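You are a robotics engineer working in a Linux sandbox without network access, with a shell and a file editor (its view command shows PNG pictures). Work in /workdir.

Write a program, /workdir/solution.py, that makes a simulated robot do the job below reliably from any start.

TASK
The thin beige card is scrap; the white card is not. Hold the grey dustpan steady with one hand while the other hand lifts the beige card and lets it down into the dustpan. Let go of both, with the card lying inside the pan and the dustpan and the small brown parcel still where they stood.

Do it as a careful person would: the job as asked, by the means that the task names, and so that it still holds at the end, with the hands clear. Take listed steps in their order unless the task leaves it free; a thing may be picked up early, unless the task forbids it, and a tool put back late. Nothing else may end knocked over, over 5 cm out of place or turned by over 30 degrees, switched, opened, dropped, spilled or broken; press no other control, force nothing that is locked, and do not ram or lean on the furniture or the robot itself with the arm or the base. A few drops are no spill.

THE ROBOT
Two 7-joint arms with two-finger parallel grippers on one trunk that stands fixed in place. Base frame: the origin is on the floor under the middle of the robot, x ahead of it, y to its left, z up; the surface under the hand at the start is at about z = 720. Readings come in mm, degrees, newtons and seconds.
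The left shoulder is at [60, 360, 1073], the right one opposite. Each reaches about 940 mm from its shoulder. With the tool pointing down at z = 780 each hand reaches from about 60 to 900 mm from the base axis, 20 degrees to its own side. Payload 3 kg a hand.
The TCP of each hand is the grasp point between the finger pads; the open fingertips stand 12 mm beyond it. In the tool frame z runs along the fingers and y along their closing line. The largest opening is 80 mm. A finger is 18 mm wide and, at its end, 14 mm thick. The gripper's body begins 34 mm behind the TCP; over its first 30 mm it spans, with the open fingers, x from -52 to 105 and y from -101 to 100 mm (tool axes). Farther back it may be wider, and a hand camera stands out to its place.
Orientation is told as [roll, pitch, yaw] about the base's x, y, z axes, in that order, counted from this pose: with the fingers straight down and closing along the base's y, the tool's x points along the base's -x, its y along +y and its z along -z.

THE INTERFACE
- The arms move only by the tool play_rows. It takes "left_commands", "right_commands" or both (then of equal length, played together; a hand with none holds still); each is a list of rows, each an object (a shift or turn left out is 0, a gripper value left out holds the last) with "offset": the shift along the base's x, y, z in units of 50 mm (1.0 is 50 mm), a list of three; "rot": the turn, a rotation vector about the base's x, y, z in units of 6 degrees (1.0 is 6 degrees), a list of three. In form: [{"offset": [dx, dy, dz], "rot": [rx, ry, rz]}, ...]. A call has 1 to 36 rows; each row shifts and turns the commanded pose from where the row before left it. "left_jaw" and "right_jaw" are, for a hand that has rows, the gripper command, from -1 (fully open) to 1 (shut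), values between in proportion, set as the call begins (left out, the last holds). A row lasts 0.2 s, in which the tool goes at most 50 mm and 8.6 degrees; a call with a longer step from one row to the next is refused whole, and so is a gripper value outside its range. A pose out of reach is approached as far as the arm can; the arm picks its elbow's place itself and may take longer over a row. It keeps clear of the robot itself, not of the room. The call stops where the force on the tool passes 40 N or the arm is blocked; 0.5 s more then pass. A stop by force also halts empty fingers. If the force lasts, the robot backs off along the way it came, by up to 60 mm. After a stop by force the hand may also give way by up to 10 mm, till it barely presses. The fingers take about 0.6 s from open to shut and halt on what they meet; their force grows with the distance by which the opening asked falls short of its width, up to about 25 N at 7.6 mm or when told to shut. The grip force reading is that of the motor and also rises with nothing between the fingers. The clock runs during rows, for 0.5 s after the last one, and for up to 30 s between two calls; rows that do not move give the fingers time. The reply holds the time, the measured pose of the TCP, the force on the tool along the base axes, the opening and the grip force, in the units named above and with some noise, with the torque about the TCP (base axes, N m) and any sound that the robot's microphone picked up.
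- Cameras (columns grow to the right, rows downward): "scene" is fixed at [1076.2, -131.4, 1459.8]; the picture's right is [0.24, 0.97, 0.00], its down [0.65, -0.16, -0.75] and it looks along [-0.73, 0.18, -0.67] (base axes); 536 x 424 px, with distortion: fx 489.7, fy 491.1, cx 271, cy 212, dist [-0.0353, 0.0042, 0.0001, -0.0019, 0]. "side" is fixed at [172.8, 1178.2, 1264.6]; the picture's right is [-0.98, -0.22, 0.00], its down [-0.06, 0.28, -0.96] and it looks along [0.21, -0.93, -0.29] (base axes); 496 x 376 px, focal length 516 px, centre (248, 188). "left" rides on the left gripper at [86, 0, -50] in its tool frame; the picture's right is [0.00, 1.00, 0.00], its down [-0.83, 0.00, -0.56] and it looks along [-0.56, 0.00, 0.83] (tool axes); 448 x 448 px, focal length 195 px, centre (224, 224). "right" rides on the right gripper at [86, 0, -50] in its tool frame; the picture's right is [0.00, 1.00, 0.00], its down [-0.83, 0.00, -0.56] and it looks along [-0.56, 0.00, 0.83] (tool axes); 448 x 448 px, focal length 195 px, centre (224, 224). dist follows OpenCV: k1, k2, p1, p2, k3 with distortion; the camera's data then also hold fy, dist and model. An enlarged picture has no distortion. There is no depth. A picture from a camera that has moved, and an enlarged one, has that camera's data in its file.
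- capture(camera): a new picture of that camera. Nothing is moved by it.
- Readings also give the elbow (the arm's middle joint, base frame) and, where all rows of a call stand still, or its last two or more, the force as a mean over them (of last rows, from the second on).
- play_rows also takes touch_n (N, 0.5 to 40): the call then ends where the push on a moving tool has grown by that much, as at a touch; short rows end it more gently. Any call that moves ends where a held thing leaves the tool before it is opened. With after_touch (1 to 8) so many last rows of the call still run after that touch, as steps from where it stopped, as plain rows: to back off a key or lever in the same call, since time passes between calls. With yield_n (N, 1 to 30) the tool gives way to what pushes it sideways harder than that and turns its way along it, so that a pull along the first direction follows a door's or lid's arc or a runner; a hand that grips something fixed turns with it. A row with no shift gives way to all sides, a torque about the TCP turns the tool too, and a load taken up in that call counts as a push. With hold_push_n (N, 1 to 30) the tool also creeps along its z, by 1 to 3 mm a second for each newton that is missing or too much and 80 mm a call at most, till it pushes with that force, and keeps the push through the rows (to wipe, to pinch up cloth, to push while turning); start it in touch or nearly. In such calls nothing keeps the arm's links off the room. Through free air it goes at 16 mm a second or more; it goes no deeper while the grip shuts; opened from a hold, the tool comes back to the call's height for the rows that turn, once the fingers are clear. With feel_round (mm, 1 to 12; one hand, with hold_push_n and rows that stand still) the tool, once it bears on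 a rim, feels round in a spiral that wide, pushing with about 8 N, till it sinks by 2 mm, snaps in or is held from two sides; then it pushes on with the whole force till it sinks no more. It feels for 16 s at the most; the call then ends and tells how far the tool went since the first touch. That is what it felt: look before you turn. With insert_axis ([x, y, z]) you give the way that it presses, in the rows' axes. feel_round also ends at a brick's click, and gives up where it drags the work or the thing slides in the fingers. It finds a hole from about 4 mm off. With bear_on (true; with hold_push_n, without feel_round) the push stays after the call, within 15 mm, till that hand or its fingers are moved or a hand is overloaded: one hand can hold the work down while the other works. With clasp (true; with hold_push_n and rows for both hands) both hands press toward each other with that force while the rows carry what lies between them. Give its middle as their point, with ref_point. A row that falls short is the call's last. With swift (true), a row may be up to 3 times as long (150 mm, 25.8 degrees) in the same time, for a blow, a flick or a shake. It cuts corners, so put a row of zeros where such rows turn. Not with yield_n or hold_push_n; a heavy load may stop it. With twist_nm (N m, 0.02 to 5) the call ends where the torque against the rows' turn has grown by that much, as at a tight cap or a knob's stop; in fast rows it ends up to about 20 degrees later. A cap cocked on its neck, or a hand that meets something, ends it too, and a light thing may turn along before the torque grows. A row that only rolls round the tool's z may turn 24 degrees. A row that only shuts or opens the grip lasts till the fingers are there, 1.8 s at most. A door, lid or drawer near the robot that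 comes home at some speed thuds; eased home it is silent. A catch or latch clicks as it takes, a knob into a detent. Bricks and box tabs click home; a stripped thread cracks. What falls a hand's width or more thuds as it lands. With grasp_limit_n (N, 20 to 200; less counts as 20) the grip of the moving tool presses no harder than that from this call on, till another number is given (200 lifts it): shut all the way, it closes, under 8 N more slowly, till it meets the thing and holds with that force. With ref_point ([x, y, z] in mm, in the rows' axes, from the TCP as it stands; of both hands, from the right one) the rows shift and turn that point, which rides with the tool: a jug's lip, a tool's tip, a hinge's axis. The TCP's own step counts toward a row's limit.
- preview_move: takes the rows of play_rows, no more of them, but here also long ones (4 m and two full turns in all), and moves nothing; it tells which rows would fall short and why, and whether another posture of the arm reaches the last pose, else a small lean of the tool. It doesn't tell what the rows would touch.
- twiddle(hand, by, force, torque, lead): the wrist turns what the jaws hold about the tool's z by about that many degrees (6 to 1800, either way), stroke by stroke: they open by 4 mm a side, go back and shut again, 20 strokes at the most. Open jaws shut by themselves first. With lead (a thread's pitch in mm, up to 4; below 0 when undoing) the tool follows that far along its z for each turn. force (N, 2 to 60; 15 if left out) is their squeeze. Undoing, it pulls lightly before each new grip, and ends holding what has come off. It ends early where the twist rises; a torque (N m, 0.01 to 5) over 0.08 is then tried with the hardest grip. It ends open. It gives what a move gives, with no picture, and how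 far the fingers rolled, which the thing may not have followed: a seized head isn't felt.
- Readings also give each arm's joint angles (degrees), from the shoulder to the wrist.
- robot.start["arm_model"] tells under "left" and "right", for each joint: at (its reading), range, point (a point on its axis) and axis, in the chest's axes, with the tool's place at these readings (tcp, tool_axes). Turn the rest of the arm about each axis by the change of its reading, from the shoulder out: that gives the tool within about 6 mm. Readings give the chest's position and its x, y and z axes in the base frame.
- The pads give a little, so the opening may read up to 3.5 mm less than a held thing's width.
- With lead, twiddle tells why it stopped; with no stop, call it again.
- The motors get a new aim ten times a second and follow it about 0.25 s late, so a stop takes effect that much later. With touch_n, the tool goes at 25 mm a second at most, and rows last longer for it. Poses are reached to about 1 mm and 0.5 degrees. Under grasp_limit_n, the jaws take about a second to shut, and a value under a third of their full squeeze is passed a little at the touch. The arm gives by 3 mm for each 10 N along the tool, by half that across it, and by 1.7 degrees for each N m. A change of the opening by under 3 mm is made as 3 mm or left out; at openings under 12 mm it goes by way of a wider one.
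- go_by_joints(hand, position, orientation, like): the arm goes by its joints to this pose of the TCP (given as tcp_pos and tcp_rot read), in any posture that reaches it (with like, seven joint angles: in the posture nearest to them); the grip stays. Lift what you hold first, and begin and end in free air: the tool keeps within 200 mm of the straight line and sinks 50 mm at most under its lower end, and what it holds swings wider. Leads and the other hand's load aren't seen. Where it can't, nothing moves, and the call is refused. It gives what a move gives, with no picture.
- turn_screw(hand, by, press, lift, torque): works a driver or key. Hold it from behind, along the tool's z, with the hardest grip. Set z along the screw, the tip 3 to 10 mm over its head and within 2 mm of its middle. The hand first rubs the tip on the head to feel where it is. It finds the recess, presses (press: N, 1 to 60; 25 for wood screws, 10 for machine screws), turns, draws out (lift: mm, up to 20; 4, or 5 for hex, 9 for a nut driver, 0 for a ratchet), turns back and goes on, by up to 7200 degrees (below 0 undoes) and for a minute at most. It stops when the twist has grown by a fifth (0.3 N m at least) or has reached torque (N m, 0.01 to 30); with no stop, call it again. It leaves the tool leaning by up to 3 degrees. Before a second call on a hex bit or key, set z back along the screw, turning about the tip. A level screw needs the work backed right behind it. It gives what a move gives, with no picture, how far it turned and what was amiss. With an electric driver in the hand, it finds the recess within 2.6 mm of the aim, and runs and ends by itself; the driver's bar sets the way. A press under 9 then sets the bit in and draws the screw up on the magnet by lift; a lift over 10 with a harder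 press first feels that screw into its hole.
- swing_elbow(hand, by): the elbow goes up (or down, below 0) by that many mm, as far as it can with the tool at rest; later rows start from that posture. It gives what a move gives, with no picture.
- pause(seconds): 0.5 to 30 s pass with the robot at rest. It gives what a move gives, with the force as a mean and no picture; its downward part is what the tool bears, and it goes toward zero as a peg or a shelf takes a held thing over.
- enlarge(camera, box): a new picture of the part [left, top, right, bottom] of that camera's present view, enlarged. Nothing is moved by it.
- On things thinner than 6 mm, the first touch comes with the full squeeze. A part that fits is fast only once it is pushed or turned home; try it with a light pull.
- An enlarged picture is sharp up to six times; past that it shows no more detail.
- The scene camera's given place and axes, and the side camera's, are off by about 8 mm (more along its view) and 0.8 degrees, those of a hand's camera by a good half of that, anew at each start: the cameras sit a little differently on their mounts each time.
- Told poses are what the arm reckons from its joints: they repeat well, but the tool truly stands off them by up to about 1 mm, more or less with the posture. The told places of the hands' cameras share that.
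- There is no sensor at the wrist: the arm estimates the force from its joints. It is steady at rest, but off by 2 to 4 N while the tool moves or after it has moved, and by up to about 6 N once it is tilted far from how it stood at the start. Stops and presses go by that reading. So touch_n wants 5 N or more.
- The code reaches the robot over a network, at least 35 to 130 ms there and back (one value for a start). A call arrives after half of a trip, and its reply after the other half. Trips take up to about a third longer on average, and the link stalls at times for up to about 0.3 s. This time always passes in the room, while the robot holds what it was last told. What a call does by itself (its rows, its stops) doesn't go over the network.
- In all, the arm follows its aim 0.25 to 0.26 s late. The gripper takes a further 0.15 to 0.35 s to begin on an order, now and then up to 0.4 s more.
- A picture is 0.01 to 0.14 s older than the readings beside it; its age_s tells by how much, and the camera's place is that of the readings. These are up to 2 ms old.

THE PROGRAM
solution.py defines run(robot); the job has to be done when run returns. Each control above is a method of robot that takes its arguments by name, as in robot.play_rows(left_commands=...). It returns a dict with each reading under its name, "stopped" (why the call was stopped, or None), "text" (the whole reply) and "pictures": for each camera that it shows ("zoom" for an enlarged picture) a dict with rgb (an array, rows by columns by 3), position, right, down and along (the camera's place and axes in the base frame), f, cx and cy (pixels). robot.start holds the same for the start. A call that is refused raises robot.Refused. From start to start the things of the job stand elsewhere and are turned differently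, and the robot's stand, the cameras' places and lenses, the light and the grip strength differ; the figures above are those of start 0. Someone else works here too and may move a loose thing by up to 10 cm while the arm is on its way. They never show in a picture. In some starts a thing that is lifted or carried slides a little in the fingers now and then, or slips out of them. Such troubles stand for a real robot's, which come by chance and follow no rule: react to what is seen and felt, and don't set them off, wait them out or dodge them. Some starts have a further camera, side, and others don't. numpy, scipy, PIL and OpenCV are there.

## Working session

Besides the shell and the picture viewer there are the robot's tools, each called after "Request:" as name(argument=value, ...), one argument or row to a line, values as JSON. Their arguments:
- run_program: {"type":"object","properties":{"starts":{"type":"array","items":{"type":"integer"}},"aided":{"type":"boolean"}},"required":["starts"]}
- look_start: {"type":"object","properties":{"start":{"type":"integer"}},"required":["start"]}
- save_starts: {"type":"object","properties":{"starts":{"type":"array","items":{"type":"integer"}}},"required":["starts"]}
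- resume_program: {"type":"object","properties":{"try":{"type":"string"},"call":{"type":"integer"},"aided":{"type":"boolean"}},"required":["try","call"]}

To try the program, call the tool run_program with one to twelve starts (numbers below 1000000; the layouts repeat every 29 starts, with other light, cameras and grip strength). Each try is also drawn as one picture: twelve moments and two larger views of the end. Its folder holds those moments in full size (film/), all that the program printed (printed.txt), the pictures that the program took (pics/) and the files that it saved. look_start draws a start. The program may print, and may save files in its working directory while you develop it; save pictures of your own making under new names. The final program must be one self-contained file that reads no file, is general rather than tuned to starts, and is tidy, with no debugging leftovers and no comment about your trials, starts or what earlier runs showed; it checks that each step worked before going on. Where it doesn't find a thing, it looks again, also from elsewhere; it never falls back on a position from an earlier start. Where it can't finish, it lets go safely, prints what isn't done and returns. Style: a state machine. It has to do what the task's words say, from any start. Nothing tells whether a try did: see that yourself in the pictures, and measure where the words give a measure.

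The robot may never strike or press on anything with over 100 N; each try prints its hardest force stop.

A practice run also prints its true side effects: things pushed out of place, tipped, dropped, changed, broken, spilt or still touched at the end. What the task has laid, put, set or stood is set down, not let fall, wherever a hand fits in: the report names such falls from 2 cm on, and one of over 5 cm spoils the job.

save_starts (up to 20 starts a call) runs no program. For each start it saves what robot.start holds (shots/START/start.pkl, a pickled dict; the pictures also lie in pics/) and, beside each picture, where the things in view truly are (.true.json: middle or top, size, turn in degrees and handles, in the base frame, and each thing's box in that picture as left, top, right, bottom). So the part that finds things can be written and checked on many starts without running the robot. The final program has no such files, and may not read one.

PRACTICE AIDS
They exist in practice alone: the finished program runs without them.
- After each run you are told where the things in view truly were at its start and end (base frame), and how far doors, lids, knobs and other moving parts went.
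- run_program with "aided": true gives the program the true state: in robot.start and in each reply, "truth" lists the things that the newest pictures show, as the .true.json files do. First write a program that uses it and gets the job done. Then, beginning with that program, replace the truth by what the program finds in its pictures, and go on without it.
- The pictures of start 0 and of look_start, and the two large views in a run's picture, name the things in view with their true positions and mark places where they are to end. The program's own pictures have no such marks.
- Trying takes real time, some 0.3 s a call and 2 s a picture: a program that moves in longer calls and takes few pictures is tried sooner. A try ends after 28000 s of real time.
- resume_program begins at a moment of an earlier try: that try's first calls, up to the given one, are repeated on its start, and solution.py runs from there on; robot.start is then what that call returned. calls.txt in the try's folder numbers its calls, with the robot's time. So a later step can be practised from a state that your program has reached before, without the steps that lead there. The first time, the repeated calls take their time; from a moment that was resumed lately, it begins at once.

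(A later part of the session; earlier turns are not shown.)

Request:
run_program(
  starts=[285,286,287,288,289,291,295,299,302,308,311,312],
)

```text
start 285: the program ran to its end; ended at 127 s after 74 calls; force stops 0; side effects: none; picture: runs/034_start285/film.png
truly, at the start (base frame, mm): dustpan middle [385.0, -291.0, 752.0], turned 71.0 degrees; contents card middle [350.0, 244.0, 820.0], turned -90.0 degrees; sponge middle [560.0, -10.0, 736.0]; small parcel middle [400.0, 250.0, 770.0], turned -90.0 degrees; polythene sleeve middle [610.0, 150.0, 720.0], its own corners [[511.0, 215.0, 720.0], [519.0, 75.0, 720.0], [709.0, 85.0, 720.0], [701.0, 225.0, 720.0]], 100% lying open; red-ink marker pen middle [585.0, 298.0, 730.0], turned 168.0 degrees; marker cap middle [637.0, 287.0, 731.0], turned 168.0 degrees; cushion machine switch middle [845.0, -420.0, 844.0], turned to -10.0 degrees (shut -10.0, open 10.0); cotton wick middle [835.0, -56.0, 783.0]; tape dispenser lever middle [880.0, -240.0, 888.0], turned to -0.0 degrees (shut 0.0, open 65.0); water pot middle [835.0, -46.0, 766.0], turned -90.0 degrees
truly, at the end (base frame, mm): dustpan middle [387.0, -291.0, 752.0], turned 71.0 degrees; contents card middle [498.0, -109.0, 723.0], turned -154.0 degrees; small parcel middle [400.0, 250.0, 770.0], turned -90.0 degrees; red-ink marker pen middle [585.0, 298.0, 730.0], turned 168.0 degrees; marker cap middle [637.0, 287.0, 731.0], turned 168.0 degrees; polythene sleeve middle [610.0, 150.0, 720.0], its own corners [[511.0, 215.0, 720.0], [519.0, 75.0, 720.0], [709.0, 85.0, 720.0], [701.0, 225.0, 720.0]], 100% lying open; contents card middle [610.0, 400.0, 720.0], turned -104.0 degrees; sponge middle [560.0, -10.0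, 736.0]
truly, parts that move: cushion machine switch turns from -10 (shut) to 10 (open) degrees: -10 at the start, -10 to -10 on the way, -10 at the end; tape dispenser lever turns from 0 (shut) to 65 (open) degrees: -0 at the start, -0 to -0 on the way, -0 at the end; third bench drawer slides from 0 (shut) to 320 (open) mm: 0 at the start, 0 to 0 on the way, 0 at the end; second bench drawer slides from 0 (shut) to 320 (open) mm: 0 at the start, 0 to 0 on the way, 0 at the end
carry_card: the left hand did not arrive (stopped in row 23 (left hand): the held thing left the tool; the commanded pose is now the measured one)
Not done: the beige card is not seen lying in the dustpan

start 286: the program ran to its end; ended at 186 s after 110 calls; force stops 0; side effects: none; picture: runs/034_start286/film.png
truly, at the start (base frame, mm): dustpan middle [473.0, -267.0, 752.0], turned 85.0 degrees; contents card middle [450.0, 244.0, 820.0], turned -90.0 degrees; small parcel middle [500.0, 250.0, 770.0], turned -90.0 degrees; polythene sleeve middle [710.0, 150.0, 720.0], its own corners [[612.0, 215.0, 720.0], [619.0, 75.0, 720.0], [809.0, 85.0, 720.0], [801.0, 225.0, 720.0]], 100% lying open; sponge middle [660.0, -10.0, 736.0]; red-ink marker pen middle [685.0, 298.0, 730.0], turned 168.0 degrees; marker cap middle [737.0, 287.0, 731.0], turned 168.0 degrees; cushion machine switch middle [945.0, -420.0, 844.0], turned to -10.0 degrees (shut -10.0, open 10.0); contents card middle [710.0, 400.0, 720.0], turned -104.0 degrees; tape dispenser lever middle [980.0, -241.0, 888.0], turned to -0.0 degrees (shut 0.0, open 65.0)
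truly, at the end (base frame, mm): dustpan middle [475.0, -267.0, 752.0], turned 85.0 degrees; contents card middle [490.0, -223.0, 724.0], turned 171.0 degrees; small parcel middle [499.0, 249.0, 770.0], turned -90.0 degrees; red-ink marker pen middle [685.0, 298.0, 730.0], turned 168.0 degrees; polythene sleeve middle [710.0, 150.0, 720.0], its own corners [[612.0, 215.0, 720.0], [619.0, 75.0, 720.0], [809.0, 85.0, 720.0], [801.0, 225.0, 720.0]], 100% lying open; marker cap middle [737.0, 287.0, 731.0], turned 168.0 degrees
truly, parts that move: cushion machine switch turns from -10 (shut) to 10 (open) degrees: -10 at the start, -10 to -10 on the way, -10 at the end; tape dispenser lever turns from 0 (shut) to 65 (open) degrees: -0 at the start, -0 to -0 on the way, -0 at the end; ink pad lid turns from 0 (shut) to 175 (open) degrees: 170 at the start, 170 to 170 on the way, 170 at the end
Done.

start 287: the program ran to its end; ended at 121 s after 67 calls; force stops 0; side effects: none; picture: runs/034_start287/film.png
truly, at the start (base frame, mm): dustpan middle [430.0, -335.0, 752.0], turned 80.0 degrees; contents card middle [400.0, 194.0, 820.0], turned -90.0 degrees; small parcel middle [450.0, 200.0, 770.0], turned -90.0 degrees; sponge middle [610.0, -60.0, 736.0]; polythene sleeve middle [660.0, 100.0, 720.0], its own corners [[561.0, 165.0, 720.0], [569.0, 25.0, 720.0], [759.0, 35.0, 720.0], [751.0, 175.0, 720.0]], 100% lying open; red-ink marker pen middle [635.0, 248.0, 730.0], turned 168.0 degrees; marker cap middle [687.0, 237.0, 731.0], turned 168.0 degrees
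truly, at the end (base frame, mm): dustpan middle [430.0, -335.0, 752.0], turned 81.0 degrees; contents card middle [456.0, -298.0, 724.0], turned 168.0 degrees; small parcel middle [450.0, 200.0, 770.0], turned -90.0 degrees; red-ink marker pen middle [635.0, 248.0, 730.0], turned 168.0 degrees; marker cap middle [687.0, 237.0, 731.0], turned 168.0 degrees; contents card middle [660.0, 350.0, 720.0], turned -104.0 degrees; polythene sleeve middle [660.0, 100.0, 720.0], its own corners [[561.0, 165.0, 720.0], [569.0, 25.0, 720.0], [759.0, 35.0, 720.0], [751.0, 175.0, 720.0]], 100% lying open
truly, parts that move: cushion machine switch turns from -10 (shut) to 10 (open) degrees: -10 at the start, -10 to -10 on the way, -10 at the end
Done.

start 288: the program ran to its end; ended at 115 s after 67 calls; force stops 0; side effects: none; picture: runs/034_start288/film.png
truly, at the start (base frame, mm): dustpan middle [374.0, -364.0, 752.0], turned 68.0 degrees; contents card middle [350.0, 244.0, 820.0], turned -90.0 degrees; sponge middle [560.0, -10.0, 736.0]; polythene sleeve middle [610.0, 150.0, 720.0], its own corners [[511.0, 215.0, 720.0], [519.0, 75.0, 720.0], [709.0, 85.0, 720.0], [701.0, 225.0, 720.0]], 100% lying open; cotton wick middle [835.0, -56.0, 783.0]; water pot middle [835.0, -46.0, 766.0], turned -90.0 degrees; sealer timer dial middle [865.0, 75.0, 754.0], turned to 0.0 degrees (shut 0.0, open 120.0); sealer arm middle [920.0, 222.0, 875.0], turned to -24.0 degrees (shut -24.0, open 0.0); marker cap middle [637.0, 287.0, 731.0], turned 168.0 degrees; tape dispenser lever middle [880.0, -240.0, 888.0], turned to -0.0 degrees (shut 0.0, open 65.0); red-ink marker pen middle [585.0, 298.0, 730.0], turned 168.0 degrees; gummed tape dispenser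 middle [914.0, -111.0, 775.0], turned -90.0 degrees; small parcel middle [400.0, 250.0, 770.0], turned -90.0 degrees; heat sealer middle [854.0, 210.0, 767.0], turned -90.0 degrees
truly, at the end (base frame, mm): dustpan middle [375.0, -364.0, 752.0], turned 68.0 degrees; contents card middle [428.0, -344.0, 724.0], turned -116.0 degrees; small parcel middle [400.0, 250.0, 770.0], turned -90.0 degrees; red-ink marker pen middle [585.0, 298.0, 730.0], turned 168.0 degrees; marker cap middle [637.0, 287.0, 731.0], turned 168.0 degrees; polythene sleeve middle [610.0, 150.0, 720.0], its own corners [[511.0, 215.0, 720.0], [519.0, 75.0, 720.0], [709.0, 85.0, 720.0], [701.0, 225.0, 720.0]], 100% lying open; contents card middle [610.0, 400.0, 720.0], turned -104.0 degrees; sponge middle [560.0, -10.0, 736.0]
truly, parts that move: sealer timer dial turns from 0 (shut) to 120 (open) degrees: 0 at the start, 0 to 0 on the way, 0 at the end; sealer arm turns from -24 (shut) to 0 (open) degrees: -24 at the start, -24 to -24 on the way, -24 at the end; tape dispenser lever turns from 0 (shut) to 65 (open) degrees: -0 at the start, -0 to -0 on the way, -0 at the end; third bench drawer slides from 0 (shut) to 320 (open) mm: 0 at the start, 0 to 0 on the way, 0 at the end; second bench drawer slides from 0 (shut) to 320 (open) mm: 0 at the start, 0 to 0 on the way, 0 at the end; cushion machine switch turns from -10 (shut) to 10 (open) degrees: -10 at the start, -10 to -10 on the way, -10 at the end
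Done.

start 289: the program ran to its end; ended at 139 s after 67 calls; force stops 0; side effects: none; picture: runs/034_start289/film.png
truly, at the start (base frame, mm): dustpan middle [451.0, -257.0, 752.0], turned -2.0 degrees; contents card middle [400.0, 244.0, 820.0], turned -90.0 degrees; small parcel middle [450.0, 250.0, 770.0], turned -90.0 degrees; sponge middle [610.0, -10.0, 736.0]; cushion machine switch middle [895.0, -420.0, 844.0], turned to -10.0 degrees (shut -10.0, open 10.0)
truly, at the end (base frame, mm): dustpan middle [451.0, -256.0, 752.0], turned -2.0 degrees; contents card middle [488.0, -295.0, 724.0], turned 176.0 degrees; small parcel middle [450.0, 250.0, 770.0], turned -90.0 degrees; red-ink marker pen middle [635.0, 298.0, 730.0], turned 168.0 degrees; polythene sleeve middle [660.0, 150.0, 720.0], its own corners [[562.0, 215.0, 720.0], [569.0, 75.0, 720.0], [759.0, 85.0, 720.0], [751.0, 225.0, 720.0]], 100% lying open; marker cap middle [687.0, 287.0, 731.0], turned 168.0 degrees; contents card middle [660.0, 400.0, 720.0], turned -104.0 degrees; sponge middle [610.0, -10.0, 736.0]
truly, parts that move: cushion machine switch turns from -10 (shut) to 10 (open) degrees: -10 at the start, -10 to -10 on the way, -10 at the end; tape dispenser lever turns from 0 (shut) to 65 (open) degrees: -0 at the start, -0 to -0 on the way, -0 at the end
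Done.

start 291: the program ran to its end; ended at 121 s after 67 calls; force stops 0; side effects: none; picture: runs/034_start291/film.png
truly, at the start (base frame, mm): dustpan middle [431.0, -284.0, 752.0], turned 79.0 degrees; contents card middle [400.0, 244.0, 820.0], turned -90.0 degrees; small parcel middle [450.0, 250.0, 770.0], turned -90.0 degrees; sponge middle [610.0, -10.0, 736.0]; polythene sleeve middle [660.0, 150.0, 720.0], its own corners [[561.0, 215.0, 720.0], [569.0, 75.0, 720.0], [759.0, 85.0, 720.0], [751.0, 225.0, 720.0]], 100% lying open; cushion machine switch middle [895.0, -420.0, 844.0], turned to -10.0 degrees (shut -10.0, open 10.0); red-ink marker pen middle [635.0, 298.0, 730.0], turned 168.0 degrees; tape dispenser lever middle [930.0, -240.0, 888.0], turned to -0.0 degrees (shut 0.0, open 65.0); marker cap middle [687.0, 287.0, 731.0], turned 168.0 degrees
truly, at the end (base frame, mm): dustpan middle [429.0, -283.0, 752.0], turned 79.0 degrees; contents card middle [457.0, -250.0, 724.0], turned 166.0 degrees; small parcel middle [450.0, 250.0, 770.0], turned -90.0 degrees; red-ink marker pen middle [635.0, 298.0, 730.0], turned 168.0 degrees; polythene sleeve middle [660.0, 150.0, 720.0], its own corners [[561.0, 215.0, 720.0], [569.0, 75.0, 720.0], [759.0, 85.0, 720.0], [751.0, 225.0, 720.0]], 100% lying open; marker cap middle [687.0, 287.0, 731.0], turned 168.0 degrees; contents card middle [660.0, 400.0, 720.0], turned -104.0 degrees; sponge middle [610.0, -10.0, 736.0]
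truly, parts that move: cushion machine switch turns from -10 (shut) to 10 (open) degrees: -10 at the start, -10 to -10 on the way, -10 at the end; tape dispenser lever turns from 0 (shut) to 65 (open) degrees: -0 at the start, -0 to -0 on the way, -0 at the end; third bench drawer slides from 0 (shut) to 320 (open) mm: 0 at the start, 0 to 0 on the way, 0 at the end; second bench drawer slides from 0 (shut) to 320 (open) mm: 0 at the start, 0 to 0 on the way, 0 at the end
Done.

start 295: the program ran to its end; ended at 127 s after 71 calls; force stops 0; side effects: none; picture: runs/034_start295/film.png
truly, at the start (base frame, mm): dustpan middle [384.0, -327.0, 752.0], turned 73.0 degrees; contents card middle [350.0, 194.0, 820.0], turned -90.0 degrees; sponge middle [560.0, -60.0, 736.0]; small parcel middle [400.0, 200.0, 770.0], turned -90.0 degrees; polythene sleeve middle [610.0, 100.0, 720.0], its own corners [[511.0, 165.0, 720.0], [519.0, 25.0, 720.0], [709.0, 35.0, 720.0], [701.0, 175.0, 720.0]], 100% lying open; red-ink marker pen middle [585.0, 248.0, 730.0], turned 168.0 degrees; marker cap middle [637.0, 237.0, 731.0], turned 168.0 degrees; third bench drawer middle [467.0, -199.0, 589.0], slid to 0.0 (shut 0.0, open 320.0); cotton wick middle [835.0, -106.0, 783.0]
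truly, at the end (base frame, mm): dustpan middle [385.0, -327.0, 752.0], turned 73.0 degrees; contents card middle [404.0, -291.0, 724.0], turned 158.0 degrees; small parcel middle [400.0, 200.0, 770.0], turned -90.0 degrees; red-ink marker pen middle [585.0, 248.0, 730.0], turned 168.0 degrees; marker cap middle [637.0, 237.0, 731.0], turned 168.0 degrees; contents card middle [610.0, 350.0, 720.0], turned -104.0 degrees; polythene sleeve middle [610.0, 100.0, 720.0], its own corners [[511.0, 165.0, 720.0], [519.0, 25.0, 720.0], [709.0, 35.0, 720.0], [701.0, 175.0, 720.0]], 100% lying open; ink pad middle [575.0, 490.0, 726.0], turned -90.0 degrees
truly, parts that move: third bench drawer slides from 0 (shut) to 320 (open) mm: 0 at the start, 0 to 0 on the way, 0 at the end; second bench drawer slides from 0 (shut) to 320 (open) mm: 0 at the start, 0 to 0 on the way, 0 at the end
Done.

start 299: the program ran to its end; ended at 122 s after 67 calls; force stops 0; side effects: none; picture: runs/034_start299/film.png
truly, at the start (base frame, mm): dustpan middle [380.0, -388.0, 752.0], turned 111.0 degrees; contents card middle [350.0, 294.0, 820.0], turned -90.0 degrees; sponge middle [560.0, 40.0, 736.0]; polythene sleeve middle [610.0, 200.0, 720.0], its own corners [[512.0, 265.0, 720.0], [519.0, 125.0, 720.0], [709.0, 135.0, 720.0], [701.0, 275.0, 720.0]], 100% lying open; small parcel middle [400.0, 300.0, 770.0], turned -90.0 degrees; cotton wick middle [835.0, -7.0, 783.0]; water pot middle [835.0, 4.0, 766.0], turned -90.0 degrees
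truly, at the end (base frame, mm): dustpan middle [382.0, -387.0, 752.0], turned 111.0 degrees; contents card middle [360.0, -353.0, 724.0], turned -162.0 degrees; small parcel middle [400.0, 300.0, 770.0], turned -90.0 degrees; red-ink marker pen middle [585.0, 348.0, 730.0], turned 168.0 degrees; polythene sleeve middle [610.0, 200.0, 720.0], its own corners [[512.0, 265.0, 720.0], [519.0, 125.0, 720.0], [709.0, 135.0, 720.0], [701.0, 275.0, 720.0]], 100% lying open; marker cap middle [637.0, 337.0, 731.0], turned 168.0 degrees; sponge middle [560.0, 40.0, 736.0]; contents card middle [610.0, 450.0, 720.0], turned -104.0 degrees; cushion machine switch middle [845.0, -370.0, 844.0], turned to -10.0 degrees (shut -10.0, open 10.0)
truly, parts that move: start button slides from 0 (shut) to 3 (open) mm: -0 at the start, -0 to -0 on the way, -0 at the end; cushion machine switch turns from -10 (shut) to 10 (open) degrees: -10 at the start, -10 to -10 on the way, -10 at the end
Done.

start 302: the program ran to its end; ended at 103 s after 60 calls; force stops 0; side effects: none; picture: runs/034_start302/film.png
truly, at the start (base frame, mm): dustpan middle [496.0, -272.0, 752.0], turned 86.0 degrees; contents card middle [450.0, 244.0, 820.0], turned -90.0 degrees; small parcel middle [500.0, 250.0, 770.0], turned -90.0 degrees; red-ink marker pen middle [685.0, 298.0, 730.0], turned 168.0 degrees; polythene sleeve middle [710.0, 150.0, 720.0], its own corners [[612.0, 215.0, 720.0], [619.0, 75.0, 720.0], [809.0, 85.0, 720.0], [801.0, 225.0, 720.0]], 100% lying open; sponge middle [660.0, -10.0, 736.0]; marker cap middle [737.0, 287.0, 731.0], turned 168.0 degrees
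truly, at the end (base frame, mm): dustpan middle [494.0, -271.0, 752.0], turned 86.0 degrees; contents card middle [552.0, -172.0, 727.0], turned -133.0 degrees; small parcel middle [500.0, 250.0, 770.0], turned -90.0 degrees; red-ink marker pen middle [685.0, 298.0, 730.0], turned 168.0 degrees; polythene sleeve middle [710.0, 150.0, 720.0], its own corners [[612.0, 215.0, 720.0], [619.0, 75.0, 720.0], [809.0, 85.0, 720.0], [801.0, 225.0, 720.0]], 100% lying open; marker cap middle [737.0, 287.0, 731.0], turned 168.0 degrees
truly, parts that move: start button slides from 0 (shut) to 3 (open) mm: -0 at the start, -0 to -0 on the way, -0 at the end; tape dispenser lever turns from 0 (shut) to 65 (open) degrees: -0 at the start, -0 to -0 on the way, -0 at the end
carry_card: the left hand did not arrive (stopped in row 18 (left hand): the held thing left the tool; the commanded pose is now the measured one)
Done.

start 308: the program ran to its end; ended at 292 s after 172 calls; force stops 0; side effects: none; picture: runs/034_start308/film.png
truly, at the start (base frame, mm): dustpan middle [453.0, -165.0, 752.0], turned 83.0 degrees; contents card middle [450.0, 194.0, 820.0], turned -90.0 degrees; small parcel middle [500.0, 200.0, 770.0], turned -90.0 degrees; red-ink marker pen middle [685.0, 248.0, 730.0], turned 168.0 degrees; marker cap middle [737.0, 237.0, 731.0], turned 168.0 degrees; polythene sleeve middle [710.0, 100.0, 720.0], its own corners [[612.0, 165.0, 720.0], [619.0, 25.0, 720.0], [809.0, 35.0, 720.0], [801.0, 175.0, 720.0]], 100% lying open; sponge middle [660.0, -60.0, 736.0]; contents card middle [710.0, 350.0, 720.0], turned -104.0 degrees; tape dispenser lever middle [980.0, -291.0, 888.0], turned to -0.0 degrees (shut 0.0, open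 65.0); second bench drawer middle [566.0, 230.0, 589.0], slid to 0.0 (shut 0.0, open 320.0); cushion machine switch middle [945.0, -470.0, 844.0], turned to -10.0 degrees (shut -10.0, open 10.0); ink pad middle [675.0, 490.0, 726.0], turned -90.0 degrees
truly, at the end (base frame, mm): dustpan middle [451.0, -164.0, 752.0], turned 83.0 degrees; contents card middle [445.0, -121.0, 724.0], turned 170.0 degrees; small parcel middle [498.0, 199.0, 770.0], turned -90.0 degrees; red-ink marker pen middle [685.0, 248.0, 730.0], turned 168.0 degrees; marker cap middle [737.0, 237.0, 731.0], turned 168.0 degrees; contents card middle [710.0, 350.0, 720.0], turned -104.0 degrees
truly, parts that move: tape dispenser lever turns from 0 (shut) to 65 (open) degrees: -0 at the start, -0 to -0 on the way, -0 at the end; second bench drawer slides from 0 (shut) to 320 (open) mm: 0 at the start, 0 to 0 on the way, 0 at the end; cushion machine switch turns from -10 (shut) to 10 (open) degrees: -10 at the start, -10 to -10 on the way, -10 at the end; third bench drawer slides from 0 (shut) to 320 (open) mm: 0 at the start, 0 to 0 on the way, 0 at the end; fourth bench drawer slides from 0 (shut) to 320 (open) mm: 0 at the start, 0 to 0 on the way, 0 at the end; ink pad lid turns from 0 (shut) to 175 (open) degrees: 170 at the start, 170 to 170 on the way, 170 at the end; postal scale tare button slides from 0 (shut) to 2 (open) mm: -0 at the start, -0 to -0 on the way, -0 at the end
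Done.

start 311: the program ran to its end; ended at 135 s after 67 calls; force stops 0; side effects: none; picture: runs/034_start311/film.png
truly, at the start (base frame, mm): dustpan middle [410.0, -252.0, 752.0], turned -94.0 degrees; contents card middle [400.0, 244.0, 820.0], turned -90.0 degrees; small parcel middle [450.0, 250.0, 770.0], turned -90.0 degrees; sponge middle [610.0, -10.0, 736.0]; polythene sleeve middle [660.0, 150.0, 720.0], its own corners [[562.0, 215.0, 720.0], [569.0, 75.0, 720.0], [759.0, 85.0, 720.0], [751.0, 225.0, 720.0]], 100% lying open; red-ink marker pen middle [635.0, 298.0, 730.0], turned 168.0 degrees; marker cap middle [687.0, 287.0, 731.0], turned 168.0 degrees
truly, at the end (base frame, mm): dustpan middle [411.0, -252.0, 752.0], turned -94.0 degrees; contents card middle [407.0, -290.0, 724.0], turned -35.0 degrees; small parcel middle [450.0, 250.0, 770.0], turned -90.0 degrees; red-ink marker pen middle [635.0, 298.0, 730.0], turned 168.0 degrees; polythene sleeve middle [660.0, 150.0, 720.0], its own corners [[562.0, 215.0, 720.0], [569.0, 75.0, 720.0], [759.0, 85.0, 720.0], [751.0, 225.0, 720.0]], 100% lying open; marker cap middle [687.0, 287.0, 731.0], turned 168.0 degrees; contents card middle [660.0, 400.0, 720.0], turned -104.0 degrees; sponge middle [610.0, -10.0, 736.0]
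truly, parts that move: cushion machine switch turns from -10 (shut) to 10 (open) degrees: -10 at the start, -10 to -10 on the way, -10 at the end; tape dispenser lever turns from 0 (shut) to 65 (open) degrees: -0 at the start, -0 to -0 on the way, -0 at the end; third bench drawer slides from 0 (shut) to 320 (open) mm: 0 at the start, 0 to 0 on the way, 0 at the end; second bench drawer slides from 0 (shut) to 320 (open) mm: 0 at the start, 0 to 0 on the way, 0 at the end
Done.

start 312: the program ran to its end; ended at 123 s after 67 calls; force stops 0; side effects: none; picture: runs/034_start312/film.png
truly, at the start (base frame, mm): dustpan middle [394.0, -401.0, 752.0], turned 76.0 degrees; contents card middle [350.0, 294.0, 820.0], turned -90.0 degrees; sponge middle [560.0, 40.0, 736.0]; small parcel middle [400.0, 300.0, 770.0], turned -90.0 degrees; polythene sleeve middle [610.0, 200.0, 720.0], its own corners [[511.0, 265.0, 720.0], [519.0, 125.0, 720.0], [709.0, 135.0, 720.0], [701.0, 275.0, 720.0]], 100% lying open; cushion machine switch middle [845.0, -370.0, 844.0], turned to -10.0 degrees (shut -10.0, open 10.0); start button middle [845.0, -510.0, 843.0], slid to -0.0 (shut 0.0, open 3.0); red-ink marker pen middle [585.0, 348.0, 730.0], turned 168.0 degrees; mug middle [740.0, -630.0, 767.0], turned -50.0 degrees; marker cap middle [637.0, 337.0, 731.0], turned 168.0 degrees; cotton wick middle [835.0, -6.0, 783.0]; water pot middle [835.0, 4.0, 766.0], turned -90.0 degrees
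truly, at the end (base frame, mm): dustpan middle [396.0, -401.0, 752.0], turned 77.0 degrees; contents card middle [386.0, -354.0, 724.0], turned 163.0 degrees; small parcel middle [400.0, 300.0, 770.0], turned -90.0 degrees; red-ink marker pen middle [585.0, 348.0, 730.0], turned 168.0 degrees; polythene sleeve middle [610.0, 200.0, 720.0], its own corners [[511.0, 265.0, 720.0], [519.0, 125.0, 720.0], [709.0, 135.0, 720.0], [701.0, 275.0, 720.0]], 100% lying open; marker cap middle [637.0, 337.0, 731.0], turned 168.0 degrees; sponge middle [560.0, 40.0, 736.0]; contents card middle [610.0, 450.0, 720.0], turned -104.0 degrees; cushion machine switch middle [845.0, -370.0, 844.0], turned to -10.0 degrees (shut -10.0, open 10.0)
truly, parts that move: cushion machine switch turns from -10 (shut) to 10 (open) degrees: -10 at the start, -10 to -10 on the way, -10 at the end; start button slides from 0 (shut) to 3 (open) mm: -0 at the start, -0 to -0 on the way, -0 at the end; second bench drawer slides from 0 (shut) to 320 (open) mm: 0 at the start, 0 to 0 on the way, 0 at the end; third bench drawer slides from 0 (shut) to 320 (open) mm: 0 at the start, 0 to 0 on the way, 0 at the end
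Done.
```

```bash
cd /workdir && md5sum solution.py final_c.py && ls runs | tail -20 && cat runs/034_start302/printed.txt && cat runs/034_start285/printed.txt && wc -l src/*.py
```

```text
75ccc4e8712ff73020630b6d7cfa4397  solution.py
75ccc4e8712ff73020630b6d7cfa4397  final_c.py
032_start242
032_start243
032_start246
032_start247
032_start248
032_start249
032_start253
032_start255
034_start285
034_start286
034_start287
034_start288
034_start289
034_start291
034_start295
034_start299
034_start302
034_start308
034_start311
034_start312
carry_card: the left hand did not arrive (stopped in row 18 (left hand): the held thing left the tool; the commanded pose is now the measured one)
Done.
carry_card: the left hand did not arrive (stopped in row 23 (left hand): the held thing left the tool; the commanded pose is now the measured one)
Not done: the beige card is not seen lying in the dustpan
   89 src/a_head.py
  164 src/b_kin.py
  257 src/c_hands.py
  262 src/d_see.py
   51 src/d_truth.py
  165 src/e_work.py
  305 src/f_job.py
    3 src/x_dev.py
   39 src/x_prev.py
 1335 total
```

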